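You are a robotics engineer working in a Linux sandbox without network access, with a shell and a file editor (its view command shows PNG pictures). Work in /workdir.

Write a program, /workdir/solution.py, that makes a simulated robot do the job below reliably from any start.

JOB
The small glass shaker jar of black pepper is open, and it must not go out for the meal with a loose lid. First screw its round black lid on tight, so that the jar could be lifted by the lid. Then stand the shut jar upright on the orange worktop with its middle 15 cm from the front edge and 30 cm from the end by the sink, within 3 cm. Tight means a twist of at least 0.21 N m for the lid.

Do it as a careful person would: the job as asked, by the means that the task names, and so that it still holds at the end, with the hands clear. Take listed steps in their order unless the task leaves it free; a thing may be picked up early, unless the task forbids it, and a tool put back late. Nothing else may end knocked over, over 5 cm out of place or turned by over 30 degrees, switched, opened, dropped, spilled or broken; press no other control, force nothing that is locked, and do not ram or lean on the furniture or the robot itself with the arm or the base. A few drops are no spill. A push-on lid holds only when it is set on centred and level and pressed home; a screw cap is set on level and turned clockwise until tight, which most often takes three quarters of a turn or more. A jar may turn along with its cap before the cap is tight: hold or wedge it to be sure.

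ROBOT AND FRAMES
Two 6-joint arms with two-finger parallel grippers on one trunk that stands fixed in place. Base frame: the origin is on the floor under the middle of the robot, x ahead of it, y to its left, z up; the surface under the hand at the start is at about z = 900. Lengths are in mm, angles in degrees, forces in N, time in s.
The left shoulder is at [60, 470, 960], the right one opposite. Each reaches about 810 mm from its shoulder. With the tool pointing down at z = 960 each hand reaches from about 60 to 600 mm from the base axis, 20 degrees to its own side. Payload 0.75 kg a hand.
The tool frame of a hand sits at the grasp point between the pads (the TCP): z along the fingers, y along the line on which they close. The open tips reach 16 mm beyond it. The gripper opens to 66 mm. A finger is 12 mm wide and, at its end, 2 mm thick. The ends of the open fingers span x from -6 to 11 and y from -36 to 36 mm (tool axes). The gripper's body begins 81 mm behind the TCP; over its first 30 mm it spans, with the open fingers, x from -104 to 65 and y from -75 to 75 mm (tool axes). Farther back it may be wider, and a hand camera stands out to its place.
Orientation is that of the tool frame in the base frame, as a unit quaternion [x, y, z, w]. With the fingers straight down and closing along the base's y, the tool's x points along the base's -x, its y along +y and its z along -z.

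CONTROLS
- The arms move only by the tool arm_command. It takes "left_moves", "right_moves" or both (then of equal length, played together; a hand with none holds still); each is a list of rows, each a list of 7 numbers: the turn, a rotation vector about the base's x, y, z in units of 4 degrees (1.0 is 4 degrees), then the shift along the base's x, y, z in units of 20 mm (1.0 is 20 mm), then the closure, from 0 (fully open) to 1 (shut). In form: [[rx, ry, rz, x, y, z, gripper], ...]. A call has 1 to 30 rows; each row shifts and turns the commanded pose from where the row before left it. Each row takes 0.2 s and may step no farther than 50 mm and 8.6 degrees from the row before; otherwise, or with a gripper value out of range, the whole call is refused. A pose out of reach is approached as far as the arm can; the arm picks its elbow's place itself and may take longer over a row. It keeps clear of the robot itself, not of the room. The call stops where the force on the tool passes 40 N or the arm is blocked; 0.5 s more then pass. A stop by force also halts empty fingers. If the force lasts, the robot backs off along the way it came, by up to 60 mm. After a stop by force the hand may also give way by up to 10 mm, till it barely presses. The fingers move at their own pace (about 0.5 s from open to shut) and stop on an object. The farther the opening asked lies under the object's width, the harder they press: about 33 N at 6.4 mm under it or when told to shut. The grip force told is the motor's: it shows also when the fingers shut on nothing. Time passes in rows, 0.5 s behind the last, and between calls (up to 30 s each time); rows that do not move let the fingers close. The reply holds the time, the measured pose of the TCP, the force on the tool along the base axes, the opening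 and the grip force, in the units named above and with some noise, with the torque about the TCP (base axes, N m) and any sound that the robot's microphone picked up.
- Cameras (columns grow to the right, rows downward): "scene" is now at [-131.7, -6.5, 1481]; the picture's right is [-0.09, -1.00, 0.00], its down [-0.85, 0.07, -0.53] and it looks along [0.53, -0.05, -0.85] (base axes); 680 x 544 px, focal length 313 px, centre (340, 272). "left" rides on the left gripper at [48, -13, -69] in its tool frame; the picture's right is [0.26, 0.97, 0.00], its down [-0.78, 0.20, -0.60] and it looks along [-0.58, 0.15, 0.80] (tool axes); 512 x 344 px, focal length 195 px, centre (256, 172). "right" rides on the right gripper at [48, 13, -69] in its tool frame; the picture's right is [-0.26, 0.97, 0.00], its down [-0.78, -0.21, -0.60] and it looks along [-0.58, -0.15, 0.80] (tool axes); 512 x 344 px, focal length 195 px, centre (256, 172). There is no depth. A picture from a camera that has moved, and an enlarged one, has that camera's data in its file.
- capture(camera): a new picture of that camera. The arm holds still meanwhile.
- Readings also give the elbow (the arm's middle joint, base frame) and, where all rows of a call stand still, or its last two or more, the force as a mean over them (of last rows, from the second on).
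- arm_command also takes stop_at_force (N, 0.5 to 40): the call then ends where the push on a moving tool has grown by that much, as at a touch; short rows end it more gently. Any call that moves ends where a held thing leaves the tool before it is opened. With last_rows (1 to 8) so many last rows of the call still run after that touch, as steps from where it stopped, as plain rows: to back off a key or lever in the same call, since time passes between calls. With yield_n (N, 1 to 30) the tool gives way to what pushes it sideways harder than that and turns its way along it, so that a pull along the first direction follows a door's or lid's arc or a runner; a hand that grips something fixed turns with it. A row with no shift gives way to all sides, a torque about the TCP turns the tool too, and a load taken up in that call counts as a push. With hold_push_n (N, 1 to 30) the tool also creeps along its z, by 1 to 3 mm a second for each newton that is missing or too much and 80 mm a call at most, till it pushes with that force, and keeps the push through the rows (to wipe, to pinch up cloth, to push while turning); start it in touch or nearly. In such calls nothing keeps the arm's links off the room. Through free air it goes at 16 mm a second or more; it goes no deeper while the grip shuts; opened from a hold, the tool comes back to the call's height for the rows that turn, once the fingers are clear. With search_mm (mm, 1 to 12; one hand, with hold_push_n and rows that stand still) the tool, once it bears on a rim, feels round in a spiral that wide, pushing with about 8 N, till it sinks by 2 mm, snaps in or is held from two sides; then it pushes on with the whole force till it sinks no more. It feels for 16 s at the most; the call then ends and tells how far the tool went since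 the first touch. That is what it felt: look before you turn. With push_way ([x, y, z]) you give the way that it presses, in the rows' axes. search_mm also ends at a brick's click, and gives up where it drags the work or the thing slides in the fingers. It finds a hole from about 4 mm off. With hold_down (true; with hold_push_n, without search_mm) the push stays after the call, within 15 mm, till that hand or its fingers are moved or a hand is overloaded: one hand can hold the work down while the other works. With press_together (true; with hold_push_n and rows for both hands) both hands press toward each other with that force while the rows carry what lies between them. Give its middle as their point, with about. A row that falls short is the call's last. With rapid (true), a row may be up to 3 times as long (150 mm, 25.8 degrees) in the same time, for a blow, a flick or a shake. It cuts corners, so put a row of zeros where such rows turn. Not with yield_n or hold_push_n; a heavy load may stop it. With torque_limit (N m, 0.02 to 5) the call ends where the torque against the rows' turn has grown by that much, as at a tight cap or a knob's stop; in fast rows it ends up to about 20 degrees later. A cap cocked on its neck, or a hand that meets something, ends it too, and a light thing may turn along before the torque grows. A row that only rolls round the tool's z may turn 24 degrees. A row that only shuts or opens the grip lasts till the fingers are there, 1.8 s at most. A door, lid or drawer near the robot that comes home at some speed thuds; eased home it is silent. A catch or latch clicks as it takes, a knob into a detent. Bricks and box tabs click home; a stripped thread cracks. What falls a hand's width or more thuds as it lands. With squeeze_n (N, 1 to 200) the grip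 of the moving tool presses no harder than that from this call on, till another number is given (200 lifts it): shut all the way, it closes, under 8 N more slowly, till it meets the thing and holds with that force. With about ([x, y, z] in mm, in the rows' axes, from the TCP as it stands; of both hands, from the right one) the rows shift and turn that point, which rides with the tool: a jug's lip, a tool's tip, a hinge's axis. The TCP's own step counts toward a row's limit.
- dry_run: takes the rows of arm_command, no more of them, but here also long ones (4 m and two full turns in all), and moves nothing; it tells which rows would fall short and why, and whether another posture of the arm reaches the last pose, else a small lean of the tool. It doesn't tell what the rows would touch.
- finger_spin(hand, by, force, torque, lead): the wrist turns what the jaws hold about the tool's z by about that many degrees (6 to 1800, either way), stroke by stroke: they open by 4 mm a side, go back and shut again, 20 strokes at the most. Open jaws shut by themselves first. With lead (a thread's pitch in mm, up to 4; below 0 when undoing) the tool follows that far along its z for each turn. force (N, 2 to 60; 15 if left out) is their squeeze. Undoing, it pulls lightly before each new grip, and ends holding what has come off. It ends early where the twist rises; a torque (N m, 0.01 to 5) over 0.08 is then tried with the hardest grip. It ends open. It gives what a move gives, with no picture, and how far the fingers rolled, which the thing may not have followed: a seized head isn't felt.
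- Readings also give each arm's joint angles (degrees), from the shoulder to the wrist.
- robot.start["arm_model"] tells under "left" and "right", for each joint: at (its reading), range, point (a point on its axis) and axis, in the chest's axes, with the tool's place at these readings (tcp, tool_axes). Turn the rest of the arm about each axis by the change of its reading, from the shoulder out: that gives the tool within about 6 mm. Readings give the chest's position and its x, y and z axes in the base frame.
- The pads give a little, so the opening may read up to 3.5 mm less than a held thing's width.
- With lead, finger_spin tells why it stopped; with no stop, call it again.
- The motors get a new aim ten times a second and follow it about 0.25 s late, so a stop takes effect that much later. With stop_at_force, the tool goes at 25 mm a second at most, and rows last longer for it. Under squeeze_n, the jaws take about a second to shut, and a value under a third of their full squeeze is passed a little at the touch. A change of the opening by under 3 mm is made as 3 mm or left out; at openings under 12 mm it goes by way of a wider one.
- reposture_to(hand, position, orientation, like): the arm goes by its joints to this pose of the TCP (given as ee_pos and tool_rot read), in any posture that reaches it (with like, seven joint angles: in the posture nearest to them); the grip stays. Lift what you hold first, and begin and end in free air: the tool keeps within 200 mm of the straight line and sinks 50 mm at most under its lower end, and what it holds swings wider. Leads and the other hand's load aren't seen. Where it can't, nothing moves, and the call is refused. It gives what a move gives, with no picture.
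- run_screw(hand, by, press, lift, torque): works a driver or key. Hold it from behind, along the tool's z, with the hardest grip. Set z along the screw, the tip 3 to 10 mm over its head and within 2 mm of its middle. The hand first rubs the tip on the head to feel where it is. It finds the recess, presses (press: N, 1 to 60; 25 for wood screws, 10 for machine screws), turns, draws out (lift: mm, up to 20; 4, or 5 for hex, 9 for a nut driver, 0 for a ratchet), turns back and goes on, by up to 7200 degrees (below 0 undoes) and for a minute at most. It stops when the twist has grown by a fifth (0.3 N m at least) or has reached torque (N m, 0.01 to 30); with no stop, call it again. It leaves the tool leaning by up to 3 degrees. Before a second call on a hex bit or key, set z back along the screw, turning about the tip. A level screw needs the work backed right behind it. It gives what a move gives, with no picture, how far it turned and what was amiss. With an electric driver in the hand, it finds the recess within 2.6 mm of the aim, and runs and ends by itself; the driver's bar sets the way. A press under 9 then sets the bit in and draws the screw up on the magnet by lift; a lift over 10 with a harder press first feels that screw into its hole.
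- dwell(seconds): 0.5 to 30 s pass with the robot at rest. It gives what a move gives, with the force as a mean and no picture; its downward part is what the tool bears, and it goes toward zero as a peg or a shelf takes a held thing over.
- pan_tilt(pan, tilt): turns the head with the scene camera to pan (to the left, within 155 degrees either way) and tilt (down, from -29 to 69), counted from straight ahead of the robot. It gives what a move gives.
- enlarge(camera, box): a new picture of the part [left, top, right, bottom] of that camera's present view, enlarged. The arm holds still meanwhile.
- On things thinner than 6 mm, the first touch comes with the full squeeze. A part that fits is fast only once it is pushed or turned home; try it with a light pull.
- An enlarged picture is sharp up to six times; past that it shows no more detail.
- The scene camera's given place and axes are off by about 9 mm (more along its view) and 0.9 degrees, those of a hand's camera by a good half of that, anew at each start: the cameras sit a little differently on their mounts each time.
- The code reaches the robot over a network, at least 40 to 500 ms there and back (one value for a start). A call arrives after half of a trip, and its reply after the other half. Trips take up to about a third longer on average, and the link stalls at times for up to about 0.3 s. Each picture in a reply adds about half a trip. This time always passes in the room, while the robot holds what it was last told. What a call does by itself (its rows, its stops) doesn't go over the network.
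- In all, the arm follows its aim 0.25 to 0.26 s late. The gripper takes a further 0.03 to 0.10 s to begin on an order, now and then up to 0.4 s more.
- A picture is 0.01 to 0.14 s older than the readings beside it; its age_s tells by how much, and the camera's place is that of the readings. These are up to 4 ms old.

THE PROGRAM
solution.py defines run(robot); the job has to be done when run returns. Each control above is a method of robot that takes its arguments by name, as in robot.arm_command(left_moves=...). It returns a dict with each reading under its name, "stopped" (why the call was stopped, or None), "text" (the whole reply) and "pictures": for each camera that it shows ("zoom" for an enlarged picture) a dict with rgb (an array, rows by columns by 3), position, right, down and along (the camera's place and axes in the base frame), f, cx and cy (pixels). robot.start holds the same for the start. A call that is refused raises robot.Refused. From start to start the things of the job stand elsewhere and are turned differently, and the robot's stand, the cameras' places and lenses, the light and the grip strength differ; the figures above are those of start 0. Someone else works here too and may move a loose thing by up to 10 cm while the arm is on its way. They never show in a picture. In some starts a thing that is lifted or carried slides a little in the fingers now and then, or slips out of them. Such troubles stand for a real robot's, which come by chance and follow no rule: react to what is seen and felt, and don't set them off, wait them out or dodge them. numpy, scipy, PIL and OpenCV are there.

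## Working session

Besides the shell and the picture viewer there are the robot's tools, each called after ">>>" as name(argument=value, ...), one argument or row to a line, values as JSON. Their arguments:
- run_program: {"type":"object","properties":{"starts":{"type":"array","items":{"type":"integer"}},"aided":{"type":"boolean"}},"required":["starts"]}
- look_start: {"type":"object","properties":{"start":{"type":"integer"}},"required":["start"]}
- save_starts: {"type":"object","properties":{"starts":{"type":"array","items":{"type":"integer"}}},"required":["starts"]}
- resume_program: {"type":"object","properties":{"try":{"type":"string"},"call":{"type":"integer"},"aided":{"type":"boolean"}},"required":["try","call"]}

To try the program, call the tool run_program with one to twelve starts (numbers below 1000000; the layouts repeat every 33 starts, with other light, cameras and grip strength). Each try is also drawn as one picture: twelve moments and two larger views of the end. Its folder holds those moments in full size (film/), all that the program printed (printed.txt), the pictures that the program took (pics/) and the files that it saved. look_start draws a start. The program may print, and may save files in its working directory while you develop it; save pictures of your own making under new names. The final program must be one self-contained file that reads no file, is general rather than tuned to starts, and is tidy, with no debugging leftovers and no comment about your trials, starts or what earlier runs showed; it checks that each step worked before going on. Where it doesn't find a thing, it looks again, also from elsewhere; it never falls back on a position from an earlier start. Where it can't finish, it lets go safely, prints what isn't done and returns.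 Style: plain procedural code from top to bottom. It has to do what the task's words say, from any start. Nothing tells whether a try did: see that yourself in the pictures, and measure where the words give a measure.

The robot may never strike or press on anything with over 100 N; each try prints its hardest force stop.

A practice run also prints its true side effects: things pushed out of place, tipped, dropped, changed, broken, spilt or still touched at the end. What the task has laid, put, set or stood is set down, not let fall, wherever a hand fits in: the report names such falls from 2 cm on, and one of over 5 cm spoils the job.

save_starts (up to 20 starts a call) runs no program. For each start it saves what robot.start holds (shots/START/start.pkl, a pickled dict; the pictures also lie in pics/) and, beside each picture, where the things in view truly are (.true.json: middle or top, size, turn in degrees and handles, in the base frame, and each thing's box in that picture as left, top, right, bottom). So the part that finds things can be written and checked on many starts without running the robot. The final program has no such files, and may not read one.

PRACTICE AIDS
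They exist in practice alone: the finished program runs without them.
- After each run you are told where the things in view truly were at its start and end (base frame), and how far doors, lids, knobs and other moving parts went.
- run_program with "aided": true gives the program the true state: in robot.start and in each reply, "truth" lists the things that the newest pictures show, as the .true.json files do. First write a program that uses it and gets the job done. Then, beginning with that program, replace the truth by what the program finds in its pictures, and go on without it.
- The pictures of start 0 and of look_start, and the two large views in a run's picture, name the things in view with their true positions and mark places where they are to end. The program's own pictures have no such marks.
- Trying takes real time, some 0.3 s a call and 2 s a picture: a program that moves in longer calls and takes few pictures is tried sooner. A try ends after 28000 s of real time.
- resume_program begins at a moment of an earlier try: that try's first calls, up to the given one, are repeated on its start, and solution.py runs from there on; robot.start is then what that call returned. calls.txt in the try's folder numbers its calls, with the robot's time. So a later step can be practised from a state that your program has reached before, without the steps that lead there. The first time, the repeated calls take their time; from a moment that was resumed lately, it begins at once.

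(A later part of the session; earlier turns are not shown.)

```bash
cd /workdir && cat src/e_arm.py src/g_run.py src/dev.py
```

```text
# ---------------------------------------------------------------- the arms

def jacobian(rig, hand):
    """How the tool shifts and turns for one degree of each joint, in the present posture."""
    model = rig.robot.start["arm_model"][hand]
    rotation, shift, axes, points = np.eye(3), np.zeros(3), [], []
    for axis, point, start, angle in zip(model["axis"], model["point"], model["at"], rig.reply[hand + "_joint angles"]):
        axes.append(rotation @ axis)
        points.append(rotation @ point + shift)
        rotation = rotation @ turn(np.multiply(axis, angle - start))
        shift = points[-1] - rotation @ point
    levers = rotation @ model["tcp"] + shift - np.array(points)
    return np.vstack([np.radians(np.cross(axes, levers)).T, np.transpose(axes)])


def read_pose(rig, hand):
    return np.array(rig.reply[hand + "_ee_pos"]), Rotation.from_quat(rig.reply[hand + "_tool_rot"]).as_matrix()


def posture(rig, hand):
    """What the error of the present reading depends on: offsets in the joints and of the whole frame."""
    frame = np.zeros((6, 4))
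    frame[:3, :3] = 8 * np.eye(3)
    frame[:, 3] = np.append(np.radians(np.cross(UP, read_pose(rig, hand)[0])), UP)
    return SimpleNamespace(joints=np.array(rig.reply[hand + "_joint angles"]), moves=jacobian(rig, hand), frame=frame)


def likeness(a, b):
    """The covariance of the readings' errors in two postures."""
    fixed = np.array([1.0, 1.0, 0.0, 1.5, 2.0, 2.0, 2.5]) ** 2
    changing = 0.4 ** 2 * np.exp(-span((a.joints - b.joints) * [1, 1, 0, 1, 0.5, 1, 0.3]) / 150)
    return (a.moves * (fixed + changing)) @ b.moves.T + a.frame @ b.frame.T


def true_pose(rig, hand):
    """The tool's pose: its reading, put right by the errors seen in like postures."""
    place, axes = read_pose(rig, hand)
    fixes = rig.fixes[hand]
    if not fixes:
        return place, axes
    now = posture(rig, hand)
    spread = np.block([[likeness(a, b) for b, _ in fixes] for a, _ in fixes])
    noise = np.outer(np.sqrt(np.arange(len(fixes))[::-1]) + 0.3, [0.3, 0.3, 0.3, 0.1, 0.1, 0.1]).ravel()
    weights = np.linalg.solve(spread + np.diag(noise ** 2), np.concatenate([error for _, error in fixes]))
    error = np.hstack([likeness(now, b) for b, _ in fixes]) @ weights
    return place + error[:3], turn(error[3:]) @ axes


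def attitude(hand, place, pitch, swing=0.0):
    """Tool axes that point away from the shoulder, but for a swing to the left, and pitch below the level."""
    x, y, _ = place - SHOULDER[hand]
    return turn((np.degrees(np.arctan2(y, x)) + swing) * UP) @ turn([0, 90 + pitch, 0])


def stretch(hand, place, axes):
    """The way from the shoulder to the wrist at this pose."""
    return place - WRIST_TO_TCP * axes[:, 2] - SHOULDER[hand]


def reaches(hand, place, axes):
    return span(stretch(hand, place, axes)) < WRIST_REACH - 4


def before(place, axes):
    """The place at a clear height from which the tool comes to this pose."""
    place = place - 60 * axes[:, 2]
    return flat(place) + max(place[2], CLEAR) * UP


def gets_to(hand, place, axes):
    return reaches(hand, place, axes) and reaches(hand, before(place, axes), axes)


def steepest(hand, places):
    """The steepest pitch at which the hand gets to all these places, or 0."""
    return next((pitch for pitch in PITCHES if all(gets_to(hand, place, attitude(hand, place, pitch)) for place in places)), 0)


def command(rig, hand, steps, **options):
    """Plays steps (shift, then turn) at the hand's present closure. Gives why it was stopped, or None."""
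    rows = [[*(step[3:] / 4), *(step[:3] / 20), rig.closure[hand]] for step in np.asarray(steps, float)]
    for first in range(0, len(rows), 30):
        before = np.array(rig.reply[hand + "_joint angles"])
        rig.reply = rig.robot.arm_command(**{hand + "_moves": np.array(rows[first:first + 30]).tolist()}, **options)
        went = rig.reply[hand + "_joint angles"] - before
        rig.drive[hand] = np.where(abs(went) > 0.35, np.sign(went), rig.drive[hand])
        if rig.reply["stopped"]:
            break
    return rig.reply["stopped"]


def move(rig, hand, place, axes, pace=30.0):
    """Takes the tool straight to a pose, by pace mm a row. Short moves allow for the joints' friction."""
    start, start_axes = true_pose(rig, hand)
    way = np.append(place - start, read_pose(rig, hand)[1] @ start_axes.T @ turn_between(start_axes, axes))
    count = int(max(span(way[:3]) / pace, span(way[3:]) / 7.0)) + 1
    path = np.outer(np.arange(count + 1) / count, way)
    for row in path[1:]:
        arm = stretch(hand, start + row[:3], turn(row[3:]) @ start_axes)
        row[:3] -= unit(arm) * max(span(arm) - WRIST_REACH, 0)
    steps = np.diff(path, axis=0)
    if span(way[:3]) < 130 and span(way[3:]) < 20:
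        moves = jacobian(rig, hand)
        needed = np.linalg.solve(moves.T @ moves + 0.01 * np.eye(7), moves.T @ way)
        drive = np.where(abs(needed) > 0.08, np.sign(needed), 0.5 * rig.drive[hand])
        steps[0] += moves @ (JOINT_PLAY * (drive - rig.drive[hand]))
        rig.drive[hand] = drive
    if command(rig, hand, steps):
        raise Trouble(f"the {hand} arm was stopped on its way ({rig.reply['stopped']})")


def settle(rig, hand, place, axes, within=1.5):
    """Moves until the tool rests within so many mm of the pose."""
    for _ in range(8):
        move(rig, hand, place, axes, pace=15.0)
        now, now_axes = true_pose(rig, hand)
        if span((now - place) * [1, 1, 0.6]) < within and span(turn_between(now_axes, axes)) < 0.3 + 0.3 * within:
            return
    if span(now - place) > within + 4:
        raise Trouble(f"the {hand} hand did not get to its place")


def fine_turns(rig, hand, shift):
    """The turns of waist, shoulder and wrist that shift the tool; each has a way of its own, and the tool leans a little."""
    turns = np.zeros(7)
    turns[[0, 1, 5]] = np.linalg.solve(jacobian(rig, hand)[:3, [0, 1, 5]], shift)
    return turns


def nudge(rig, hand, shift):
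    """A fine shift of a tool that points down."""
    needed = fine_turns(rig, hand, shift)
    needed[1] *= abs(shift[2]) > 0
    drive = np.where(abs(needed) > 0.04, np.sign(needed), rig.drive[hand])
    needed += 0.6 * JOINT_PLAY * (drive - rig.drive[hand])
    rig.drive[hand] = drive
    return command(rig, hand, [jacobian(rig, hand) @ needed])


def set_grip(rig, hand, gap, squeeze=200):
    """Opens or shuts the fingers toward a gap, and gives the gap that they reach."""
    rig.closure[hand] = float(np.clip(1 - gap / OPEN, 0, 1))
    command(rig, hand, np.zeros((3, 6)), squeeze_n=squeeze)
    return rig.reply[hand + "_finger_gap"]


def rest(rig):
    rig.reply = rig.robot.dwell(seconds=0.5)


# ---------------------------------------------------------------- looking

def scene_view(rig, point=None, width=113):
    """A new picture of the scene camera: all of it, or the part around a point."""
    if point is None:
        camera = camera_of(rig.robot.capture(camera="scene")["pictures"]["scene"])
    else:
        size = np.array([width, round(0.8 * width)])
        corner = np.clip(project(rig.scene, point) - size / 2, 0, rig.scene["rgb"].shape[1::-1] - size).astype(int)
        camera = camera_of(rig.robot.enlarge(camera="scene", box=[*corner.tolist(), *(corner + size).tolist()])["pictures"]["zoom"])
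    return dict(camera, place=rig.scene["place"], axes=rig.scene["axes"])


def hand_view(rig, hand):
    """A new picture of a hand camera, at the pose where it is thought to be."""
    rest(rig)
    camera = camera_of(rig.robot.capture(camera=hand)["pictures"][hand])
    if hand not in rig.mount:
        return camera
    place, axes = true_pose(rig, hand)
    return dict(camera, place=place + axes @ rig.mount[hand]["place"], axes=axes @ rig.mount[hand]["axes"])


def note_fix(rig, hand, view):
    """Keeps the error of the hand's present reading, as its located camera tells it."""
    axes = view["axes"] @ rig.mount[hand]["axes"].T
    place = view["place"] - axes @ rig.mount[hand]["place"]
    read, read_axes = read_pose(rig, hand)
    rig.fixes[hand].append((posture(rig, hand), np.append(place - read, turn_between(read_axes, axes))))


def take_fix(rig, hand):
    """Locates the hand on the map. Gives its camera's view, or None if that didn't match."""
    view = hand_view(rig, hand)
    view = locate_camera(rig.pattern, view) or locate_camera(rig.pattern, view, rough=True)
    if view:
        note_fix(rig, hand, view)
    return view


def draw_map(rig, tiles):
    """Lays the scene camera's close views on the worktop."""
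    tiles = [dict(tile, place=rig.scene["place"], axes=rig.scene["axes"]) for tile in tiles]
    details, seen = zip(*map(speckle, tiles))
    rig.pattern = (sum(details) / np.maximum(sum(seen), 1)).astype(np.float32)
    return tiles




def lay_lid_aside(rig):
    """Sets the held lid down on the nearest bare part of the worktop."""
    withdraw(rig, "left")
    foot, axes = held_foot(rig, "left"), true_pose(rig, "left")[1]
    views = [view for view in (take_fix(rig, "left"), scene_view(rig)) if view]
    places = [place for place in front_places(rig, 30) if gets_to("left", place, axes)]
    bare = np.min([np.max([bare_share(view, places, radius) for view in views], axis=0) for radius in (35, 90)], axis=0)
    place = places[np.argmin(np.linalg.norm(places - foot, axis=1) - 3000 * bare)]
    move(rig, "left", flat(place) + foot[2] * UP - axes @ rig.held["left"], axes)
    settle(rig, "left", place + 10 * UP - axes @ rig.held["left"], axes, within=4)


def let_go(rig):
    """Sets down what the hands carry, and takes them clear."""
    for hand in HANDS:
        try:
            if hand in rig.held and rig.reply[hand + "_finger_gap"] > 25:
                if held_foot(rig, hand)[2] > TOP + MOUTH - 3:
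                    lay_lid_aside(rig)
                if TOP + 2 < held_foot(rig, hand)[2] < TOP + CHEST:
                    touch_down(rig, hand)
        except (Trouble, rig.robot.Refused) as trouble:
            print(f"Setting down has not worked: {trouble}")
        try:
            leave(rig, hand)
        except (Trouble, rig.robot.Refused) as trouble:
            print(f"The {hand} hand is not clear: {trouble}")


def next_step(rig):
    """Looks how things stand and does what comes next. Gives whether the job is done."""
    if rig.goal is None:
        survey(rig)
    jar = find_jar(rig)
    if not lid_sits([scene_view(rig, jar + 60 * UP)], jar):
        rig.tight = False
        set_lid_on(rig, jar, take_lid(rig, jar))
    elif not rig.tight and elbow_room(rig, jar) < 0:
        move_jar(rig, jar, min(front_places(rig, 10), key=lambda place: span(place - jar) + 20 * max(18 - elbow_room(rig, place), 0)))
    elif not rig.tight:
        hold_jar(rig, jar)
        screw_lid(rig)
        leave(rig, "right")
    elif span(jar - rig.goal) > 10:
        move_jar(rig, jar, rig.goal)
    else:
        return True
    return False


def run(robot):
    rig = SimpleNamespace(robot=robot, reply=robot.start, goal=None, tight=False, mount={}, held={},
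                          fixes={hand: [] for hand in HANDS}, closure=dict.fromkeys(HANDS, 0.0),
                          drive={hand: np.zeros(7) for hand in HANDS})
    for _ in range(16):
        try:
            if next_step(rig):
                print("Done: the lid is tight and the jar stands at its place.")
                return
        except (Trouble, robot.Refused) as trouble:
            print(f"Letting go and looking again: {trouble}")
            let_go(rig)
    print("Not done: " + ("" if rig.tight else "the lid is not screwed tight, and ") + "the jar has not been stood at its place.")

import pickle,time,traceback
np.set_printoptions(precision=1,suppress=True,linewidth=220)
LOG=[];TR={};DUMP={};RIG=[];LINES=[]
def note(*a):LINES.append(' '.join(map(str,(len(LOG),)+a)))
def say(*a):note(*a);print(*a)
def tr():return [(*map(int,TR[k]['centre']),TR[k]['tilt'],int(TR[k]['yaw'])) for k in('lid','spice jar') if k in TR]
class Spy:
    def __init__(s,robot):
        s._r=robot;s.start=robot.start;s.Refused=robot.Refused
        for t in robot.start.get('truth',[]):TR[t['name']]=t
    def __getattr__(s,n):
        def f(**k):
            r=getattr(s._r,n)(**k)
            for t in r.get('truth',[]):TR[t['name']]=t
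            LOG.append((n,k,{a:b for a,b in r.items() if a!='pictures'}))
            ex=[l for l in r['text'].split('\n') if not l.startswith(('left_','right_','chest','head','clock','left joints','right joints','taken'))]
            if ex and n not in('enlarge','capture'):say('   #',len(LOG),n,ex)
            return r
        return f
def _fmt(v):
    if isinstance(v,np.ndarray):return str(v) if v.ndim==1 else 'R'+str(v[:,2]*57.3)
    if isinstance(v,float):return '%.2f'%v
    if isinstance(v,tuple):return '('+' '.join(map(_fmt,v))+')'
    if isinstance(v,dict):return 'view%d'%len(v.get('points',[]))
    if isinstance(v,list):
        if len(v)==1 and v[0] is JAR[0]:return 'BODY'
        for n in('LID','JAR','SHUT','CAPPED'):
            if v is globals()[n]:return n
        return '['+' '.join(map(_fmt,v))+']'
    return '' if isinstance(v,SimpleNamespace) else str(v)
def _wrap(n,loud=False):
    if n not in globals():return
    g=globals()[n]
    def f(*a,**k):
        if loud:note('>>',n,*map(_fmt,a))
        if n=='take_fix':b=true_pose(*a)
        r=g(*a,**k);x=''
        if n=='take_fix':c=true_pose(*a);x=_fmt((c[0],c[1],c[0]-b[0],turn_between(b[1],c[1])))
        if n=='fit_round':DUMP[len(LOG),len(LINES)]=([dict(c,rgb=cv2.imencode('.jpg',c['rgb'],[1,95])[1]) for c in a[0]],a[1:],r);x=_fmt(r[0][:3]-a[2])+' %.3f '%r[0][5]+str(tr())
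        if n=='lower_lid':x=_fmt(held_foot(a[0],'left')-a[1])
        if n=='touch_down':x=_fmt(held_foot(*a))
        note('  ',n,*map(_fmt,a),'->',_fmt(r),x);return r
    globals()[n]=f
for _n in 'take_fix fit_round lid_sits plan_lid_grasp lower_lid touch_down turn_lid set_grip check_hold'.split():_wrap(_n)
for _n in 'survey take_lid set_lid_on move_jar lay_lid_aside hold_jar screw_lid carry_jar let_go straighten_lid find'.split():_wrap(_n,True)
_print=print
def print(*a):note(*a);_print(len(LOG),*a)
def say(*a):print(*a)
_sv=survey
def survey(rig):
    _sv(rig);RIG.append(rig);note('GOAL',rig.goal,rig.ways[0]*57.3)
if 'run' in globals():main=run
def run(robot):
    try: main(Spy(robot))
    except Exception: say(traceback.format_exc()[-600:])
    finally: pickle.dump((LOG,DUMP),open('log.pkl','wb'));open('notes.txt','w').write('\n'.join(LINES))
```

```bash
cd /workdir && cat src/f_steps.py
```

```text
def look_from(rig, hand, spot):
    place = np.array([*spot, CLEAR])
    move(rig, hand, place, attitude(hand, place, steepest(hand, [place])))


def park(rig, hand):
    """Takes a hand that is clear of everything out of the scene camera's way."""
    place = SHOULDER[hand] + [250, 0, 170]
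    if span(true_pose(rig, hand)[0] - place) > 50:
        move(rig, hand, place, attitude(hand, place, 90, SIDE_SWING), pace=40.0)


def calibrate(rig, hand):
    """Finds how the camera sits on the hand, and gives a view of it that is located on the map."""
    rig.mount.pop(hand, None)
    for spot in LOOKOUTS[hand]:
        look_from(rig, hand, spot)
        view = hand_view(rig, hand)
        place, axes = read_pose(rig, hand)
        mount = fit_mount(dict(view, place=(view["place"] - place) @ axes, axes=axes.T @ view["axes"]))
        view = locate_camera(rig.pattern, view, rough=True)
        if mount and view:
            rig.mount[hand] = mount
            note_fix(rig, hand, view)
            park(rig, hand)
            return view
    raise Trouble(f"the {hand} hand's camera could not be located")


def find(rig, name, shapes, least, size_doubt=0.0):
    """The pose of a thing that stands on the worktop, sought with the scene camera and then with the hands'."""
    box = [rig.corner[0], rig.corner[0] + 320, rig.corner[1], rig.corner[1] + 950]
    for hand, spot in [(None, None)] + [(hand, spot) for hand in HANDS for spot in LOOKOUTS[hand]]:
        if hand:
            look_from(rig, hand, spot)
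        view = take_fix(rig, hand) if hand else scene_view(rig)
        if hand:
            park(rig, hand)
        best, best_share = None, least
        for foot in likely_feet(view, shapes[0], box) if view else []:
            close = view if hand else scene_view(rig, foot + 40 * UP)
            for shape in shapes:
                pose, share = fit_round([close], shape, foot, (5, 0, 0, size_doubt))
                if share > best_share:
                    best, best_share = pose, share
            if best_share > least + 0.2:
                break
        if best is not None:
            return best
    raise Trouble(f"the {name} was not found standing on the worktop")


def find_jar(rig):
    return find(rig, "jar", [JAR, CAPPED, SHUT], 0.45)[:3]


def survey(rig):
    """Maps the worktop, sets the map's scale by the lid's size and finds the jar's place."""
    for hand in HANDS:
        park(rig, hand)
    rig.reply = rig.robot.pan_tilt(pan=4, tilt=46)
    rest(rig)
    rig.scene = camera_of(rig.robot.capture(camera="scene")["pictures"]["scene"])
    rig.corner, ways = worktop_frame([rig.scene])
    spots = [(110, 110), (110, 380), (110, 650), (110, 900), (420, 150), (420, 500), (420, 850)]
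    tiles = draw_map(rig, [scene_view(rig, rig.corner + spot @ ways, int(0.43 * rig.scene["f"])) for spot in spots])
    rig.scene["axes"] = scene_tilt(rig.scene["place"], [calibrate(rig, hand) for hand in HANDS]) @ rig.scene["axes"]
    draw_map(rig, tiles)
    size = find(rig, "lid", [LID], 0.7, size_doubt=0.03)[5]
    rig.scene["place"][2] = TOP + (rig.scene["place"][2] - TOP) / size
    rig.corner, rig.ways = worktop_frame(draw_map(rig, tiles))
    rig.fixes = {hand: [] for hand in HANDS}
    rig.goal = rig.corner + GOAL @ rig.ways


def close_views(rig, hand, point):
    """Locates the hand, and gives the views of a point that it and the scene camera have."""
    return [view for view in (take_fix(rig, hand), scene_view(rig, point)) if view]


def bare_share(view, points, radius):
    """How much of a level disc around each point the view shows as bare worktop."""
    disc = radius * np.array([turn(angle * UP)[0] * share for angle in range(0, 360, 30) for share in (0.5, 1)])
    pixels = project(view, np.asarray(points)[..., None, :] + disc)
    inside = (pixels > 0).all(-1) & (pixels < view["rgb"].shape[1::-1]).all(-1)
    red, bare = view["rgb"][..., 0], orange(view["rgb"]) > 0.7
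    bare &= red > 0.55 * np.median(np.append(red[bare], 0))
    return (inside * sample(bare.astype(np.float32), pixels)).mean(-1)


def check_place(views, name, shape, foot):
    """Where a standing thing is exactly, if it is still about where it was."""
    pose, share = fit_round(views, shape, foot, (4, 0, 0, 0))
    if share < 0.4 or bare_share(views[-1], pose[:3] + 10 * UP, 13) > 0.25:
        raise Trouble(f"the {name} is no longer where it was")
    return pose[:3]


def lid_sits(views, jar):
    """Whether the lid is level and down on the jar's neck."""
    pose, share = fit_round(views, LID, jar + (SEAT + 2) * UP, (0.7, 6, 6, 0))
    return share > 0.38 and HOME - 2 < pose[2] - TOP < SEAT + 3 and span(pose[3:5]) < 7


# ---------------------------------------------------------------- handling

def come_before(rig, hand, place, axes):
    """Brings the open hand, at a clear height, before a pose."""
    if not rig.fixes[hand]:
        look_from(rig, hand, LOOKOUTS[hand][0])
        take_fix(rig, hand)
    move(rig, hand, before(place, axes), axes)


def reach_for(rig, hand, place, axes, run_up=20.0):
    """Takes the open hand to a pose, the last part of the way along its fingers."""
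    settle(rig, hand, place - run_up * axes[:, 2], axes, within=2.5)
    settle(rig, hand, place, axes, within=1.2)


def grasp(rig, hand, name, foot):
    """Shuts the fingers gently and then hard, and notes where the thing's foot is in the tool."""
    set_grip(rig, hand, 0, squeeze=10)
    if not 35.5 < set_grip(rig, hand, 0) < 45:
        raise Trouble(f"the {hand} hand has missed the {name}")
    place, axes = true_pose(rig, hand)
    rig.held[hand] = (foot - place) @ axes * [1, 0, 1]


def held_foot(rig, hand):
    """Where the foot of the held thing is now."""
    if rig.reply[hand + "_finger_gap"] < 25:
        raise Trouble(f"the {hand} hand has lost what it held")
    place, axes = true_pose(rig, hand)
    return place + axes @ rig.held[hand]


def check_hold(rig, hand, shape, views, axes):
    """Measures how the thing now sits in the fingers. Gives the axes, turned so that it is upright with them."""
    place, now = true_pose(rig, hand)
    lean = np.degrees(np.cross(UP, now @ axes.T @ UP))[:2]
    fits = [fit_round(views, shape, held_foot(rig, hand) - sunk * UP, (3, 4, 4, 0), lean) for sunk in (0, 9, 18)]
    pose, share = max(fits, key=lambda fit: fit[1] + 0.08 * (fit is fits[0]))
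    if share < 0.25:
        raise Trouble(f"what the {hand} hand holds has slid out of place")
    rig.held[hand] = (pose[:3] - place) @ now
    slid = np.append(pose[3:5] - lean, 0) @ now[:, 1]
    return axes @ turn([0, -slid, 0]) if abs(slid) > 3 else axes


def touch_down(rig, hand):
    """Lowers the hand in small steps until the worktop bears what it holds, then eases off."""
    lag = 0.0
    for _ in range(30):
        height = held_foot(rig, hand)[2]
        if command(rig, hand, [[0, 0, -2, 0, 0, 0]]):
            return
        lag = 0.0 if height - held_foot(rig, hand)[2] > 0.8 else lag + 2
        if lag >= (4 if height < TOP + 1.5 else 12):
            command(rig, hand, [[0, 0, lag, 0, 0, 0]])
            return
    raise Trouble("the worktop was not felt")


def release(rig, hand):
    """Opens the fingers, at first just a little."""
    set_grip(rig, hand, 47)
    rig.held.pop(hand, None)
    set_grip(rig, hand, OPEN)


def withdraw(rig, hand):
    """Draws the hand back and up to a clear height."""
    place, axes = true_pose(rig, hand)
    if place[2] < CLEAR - 25:
        place = place - 60 * axes[:, 2]
        move(rig, hand, place, axes, pace=10.0)
    if place[2] < CLEAR - 10:
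        move(rig, hand, flat(place) + (CLEAR + 10) * UP, axes)


def leave(rig, hand):
    release(rig, hand)
    withdraw(rig, hand)
    park(rig, hand)


def carry_jar(rig, hand, target, axes):
    """Carries the held jar low over the worktop toward the target, as long as the fingers have enough of it."""
    start, start_axes = held_foot(rig, hand), true_pose(rig, hand)[1]
    legs = int(span(target - start) / 80) + 1
    for share in np.arange(legs + 1) / legs:
        now = turn(share * turn_between(start_axes, axes)) @ start_axes
        foot = start + share * (target - start) + 15 * UP
        move(rig, hand, foot - now @ rig.held[hand], now, pace=10.0 if share else 4.0)
        check_hold(rig, hand, JAR[:1], close_views(rig, hand, foot + 50 * UP), now)
        if span(rig.held[hand]) > CHEST + 2:
            return
        if held_foot(rig, hand)[2] < TOP + 8:
            move(rig, hand, foot - now @ rig.held[hand], now, pace=4.0)


def move_jar(rig, jar, target):
    """Stands the capped jar at the target, with the hand that gets at it best."""
    pitch, hand = max((steepest(hand, [jar + 80 * UP, target + 80 * UP]), hand) for hand in HANDS)
    if not pitch:
        raise Trouble("neither hand can take the jar there")
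    axes, shape = attitude(hand, jar, pitch), SHUT if rig.tight else CAPPED
    come_before(rig, hand, jar + WAIST * UP, axes)
    jar = check_place(close_views(rig, hand, jar + 60 * UP), "jar", shape, jar)
    settle(rig, hand, jar + WAIST * UP - 90 * axes[:, 2], axes, within=4)
    jar = check_place(close_views(rig, hand, jar + 60 * UP), "jar", shape, jar)
    reach_for(rig, hand, jar + WAIST * UP, axes, run_up=75)
    grasp(rig, hand, "jar", jar)
    carry_jar(rig, hand, target, attitude(hand, target, pitch))
    touch_down(rig, hand)
    leave(rig, hand)


# ---------------------------------------------------------------- the job

def plan_lid_grasp(lid, jar):
    """The steepest pitch, and a swing, with which the left hand takes the lid clear of the jar and reaches its mouth."""
    for pitch in range(steepest("left", [flat(jar) + (CLEAR + 20) * UP]), 39, -10):
        options = []
        for swing in range(-40, 141, 10):
            axes = attitude("left", lid, pitch, swing)
            points = lid + 12 * UP + (GRIPPER - PAD) @ axes.T - jar
            points = np.vstack([points - back * axes[:, 2] for back in (0, 30, 60)])
            room = np.maximum(np.linalg.norm(points[:, :2], axis=1) - 22, points[:, 2] - MOUTH).min()
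            if room > 14 and gets_to("left", lid + 12 * UP, axes):
                options.append((min(room, 35) - 0.05 * abs(swing), swing))
        if options:
            return pitch, max(options)[1]
    raise Trouble("the left hand cannot get at the lid")


def take_lid(rig, jar):
    """Picks the lid up from the worktop. Gives the pitch at which it is level."""
    lid = find(rig, "lid", [LID], 0.7)[:3]
    pitch, swing = plan_lid_grasp(lid, jar)
    axes = attitude("left", lid, pitch, swing)
    come_before(rig, "left", lid + 12 * UP - axes @ PAD, axes)
    for near in (True, False):
        lid = check_place(close_views(rig, "left", lid), "lid", LID, lid)
        if bare_share(scene_view(rig, jar), jar + 10 * UP, 13) > 0.25:
            raise Trouble("the jar is no longer where it was")
        if near:
            settle(rig, "left", lid + 12 * UP - axes @ PAD - 45 * axes[:, 2], axes, within=6)
    reach_for(rig, "left", lid + 12 * UP - axes @ PAD, axes)
    grasp(rig, "left", "lid", lid)
    withdraw(rig, "left")
    return pitch


def lower_lid(rig, mouth):
    """Lowers the lid, kept centred, until the neck guides it or it rests lightly on the rim."""
    lag = 0.0
    for _ in range(50):
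        miss = held_foot(rig, "left") - mouth
        centred = span(flat(miss)) < 0.6
        rests = miss[2] < 4 and lag > (3.5 if miss[2] < 2 else 7)
        if miss[2] < -2.5 or rests and centred:
            return
        down = 1.8 * (not rests and (centred or not -1.5 < miss[2] < 3.5))
        if lag > 18 or nudge(rig, "left", -0.7 * flat(miss) - down * UP):
            break
        sunk = miss[2] + mouth[2] - held_foot(rig, "left")[2]
        lag = 0.0 if sunk > 1 else lag + down
    raise Trouble("the lid could not be set on the jar's mouth")


def set_lid_on(rig, jar, pitch):
    """Sets the held lid on the neck of the standing jar."""
    axes = attitude("left", jar, pitch)
    beyond = -25 * unit(flat(axes[:, 0]))
    move(rig, "left", flat(jar + beyond) + CLEAR * UP, axes)
    settle(rig, "left", jar + beyond + (MOUTH + 35) * UP - axes @ rig.held["left"], axes, within=5)
    views = close_views(rig, "left", jar + 90 * UP)
    jar = check_place(views, "jar", JAR, jar)
    axes = check_hold(rig, "left", LID, views, axes)
    leaning = turn(jacobian(rig, "left")[3:] @ fine_turns(rig, "left", 14 * UP)) @ axes
    settle(rig, "left", jar + (MOUTH + 14) * UP - leaning @ rig.held["left"], leaning, within=3.5)
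    views = close_views(rig, "left", jar + 70 * UP)
    if span(check_place(views, "jar", JAR, jar) - jar) > 2:
        raise Trouble("the jar has been moved")
    check_hold(rig, "left", LID, views, axes)
    lower_lid(rig, jar + MOUTH * UP)
    leave(rig, "left")


def front_places(rig, spacing):
    """A grid of places on the front part of the worktop."""
    return [rig.corner + (back, along) @ rig.ways for back in range(50, 171, spacing) for along in range(200, 900, spacing)]


def elbow_room(rig, place):
    """How far a place lies within the part of the worktop where the left hand can stand upright over the right."""
    back = (place - rig.corner) @ rig.ways[0]
    return min(497 - span(flat(place - SHOULDER["left"])), 748 - span(flat(place - SHOULDER["right"])), back - 35, 180 - back)


def hold_jar(rig, jar):
    """Grips the standing jar from the side with the right hand."""
    if not rig.fixes["right"]:
        look_from(rig, "right", LOOKOUTS["right"][0])
        take_fix(rig, "right")
    axes = attitude("right", jar, SIDE_PITCH, SIDE_SWING)
    ahead = unit(flat(axes[:, 2]))
    between = flat(jar - 150 * ahead) + CLEAR * UP
    move(rig, "right", between, attitude("right", between, 45, SIDE_SWING + 10))
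    take_fix(rig, "right")
    for back, rise in ((100, 40), (55, 10)):
        jar = check_place([scene_view(rig, jar + 50 * UP)], "jar", CAPPED, jar)
        settle(rig, "right", jar + (CHEST + rise) * UP - back * ahead, axes, within=rise / 4)
        take_fix(rig, "right")
    jar = check_place([scene_view(rig, jar + 50 * UP)], "jar", CAPPED, jar)
    settle(rig, "right", jar + CHEST * UP - 3 * ahead, axes)
    grasp(rig, "right", "jar", jar)


def turn_lid(rig, twists):
    """One clockwise stroke of up to half a turn, pressing lightly. Gives whether the lid came tight.

    twists gathers the readings; the first ones, of the free thread, tell the friction."""
    axis, turned = read_pose(rig, "left")[1][:, 2], 0
    while turned < 180:
        net = np.array(twists) - min(np.median(twists[:5] or [0]), 0.12)
        if len(net) > 1 and net[-2:].min() > 1.6 * TIGHT or len(net) > 9 and net[-10:].min() > 1.1 * TIGHT:
            return True
        step = 5 if len(net) and net[-1] > 0.5 * TIGHT else 15
        if command(rig, "left", [np.append(np.zeros(3), step / 2 * axis)] * 2, hold_push_n=3):
            raise Trouble("the left hand was stopped while it turned the lid")
        turned += step
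        twists.append(-read_pose(rig, "left")[1][:, 2] @ rig.reply["left_torque"])
    return False


def screw_lid(rig):
    """Turns the lid, stroke by stroke, until it is tight on the jar that the right hand holds."""
    twists = []
    axes = attitude("left", held_foot(rig, "right"), 90, 140)
    for _ in range(5):
        lid = held_foot(rig, "right") + SEAT * UP
        come_before(rig, "left", lid + 18 * UP, axes)
        pose, share = fit_round(close_views(rig, "left", lid), LID, lid, (3, 2, 0, 0))
        if share < 0.3:
            raise Trouble("the lid is not to be seen on the jar")
        reach_for(rig, "left", flat(pose[:3]) + (TOP + SEAT + 16.5) * UP, axes)
        grasp(rig, "left", "lid", lid)
        rig.tight = turn_lid(rig, twists)
        release(rig, "left")
        withdraw(rig, "left")
        if rig.tight:
            park(rig, "left")
            return
    raise Trouble("the lid does not come tight")
```

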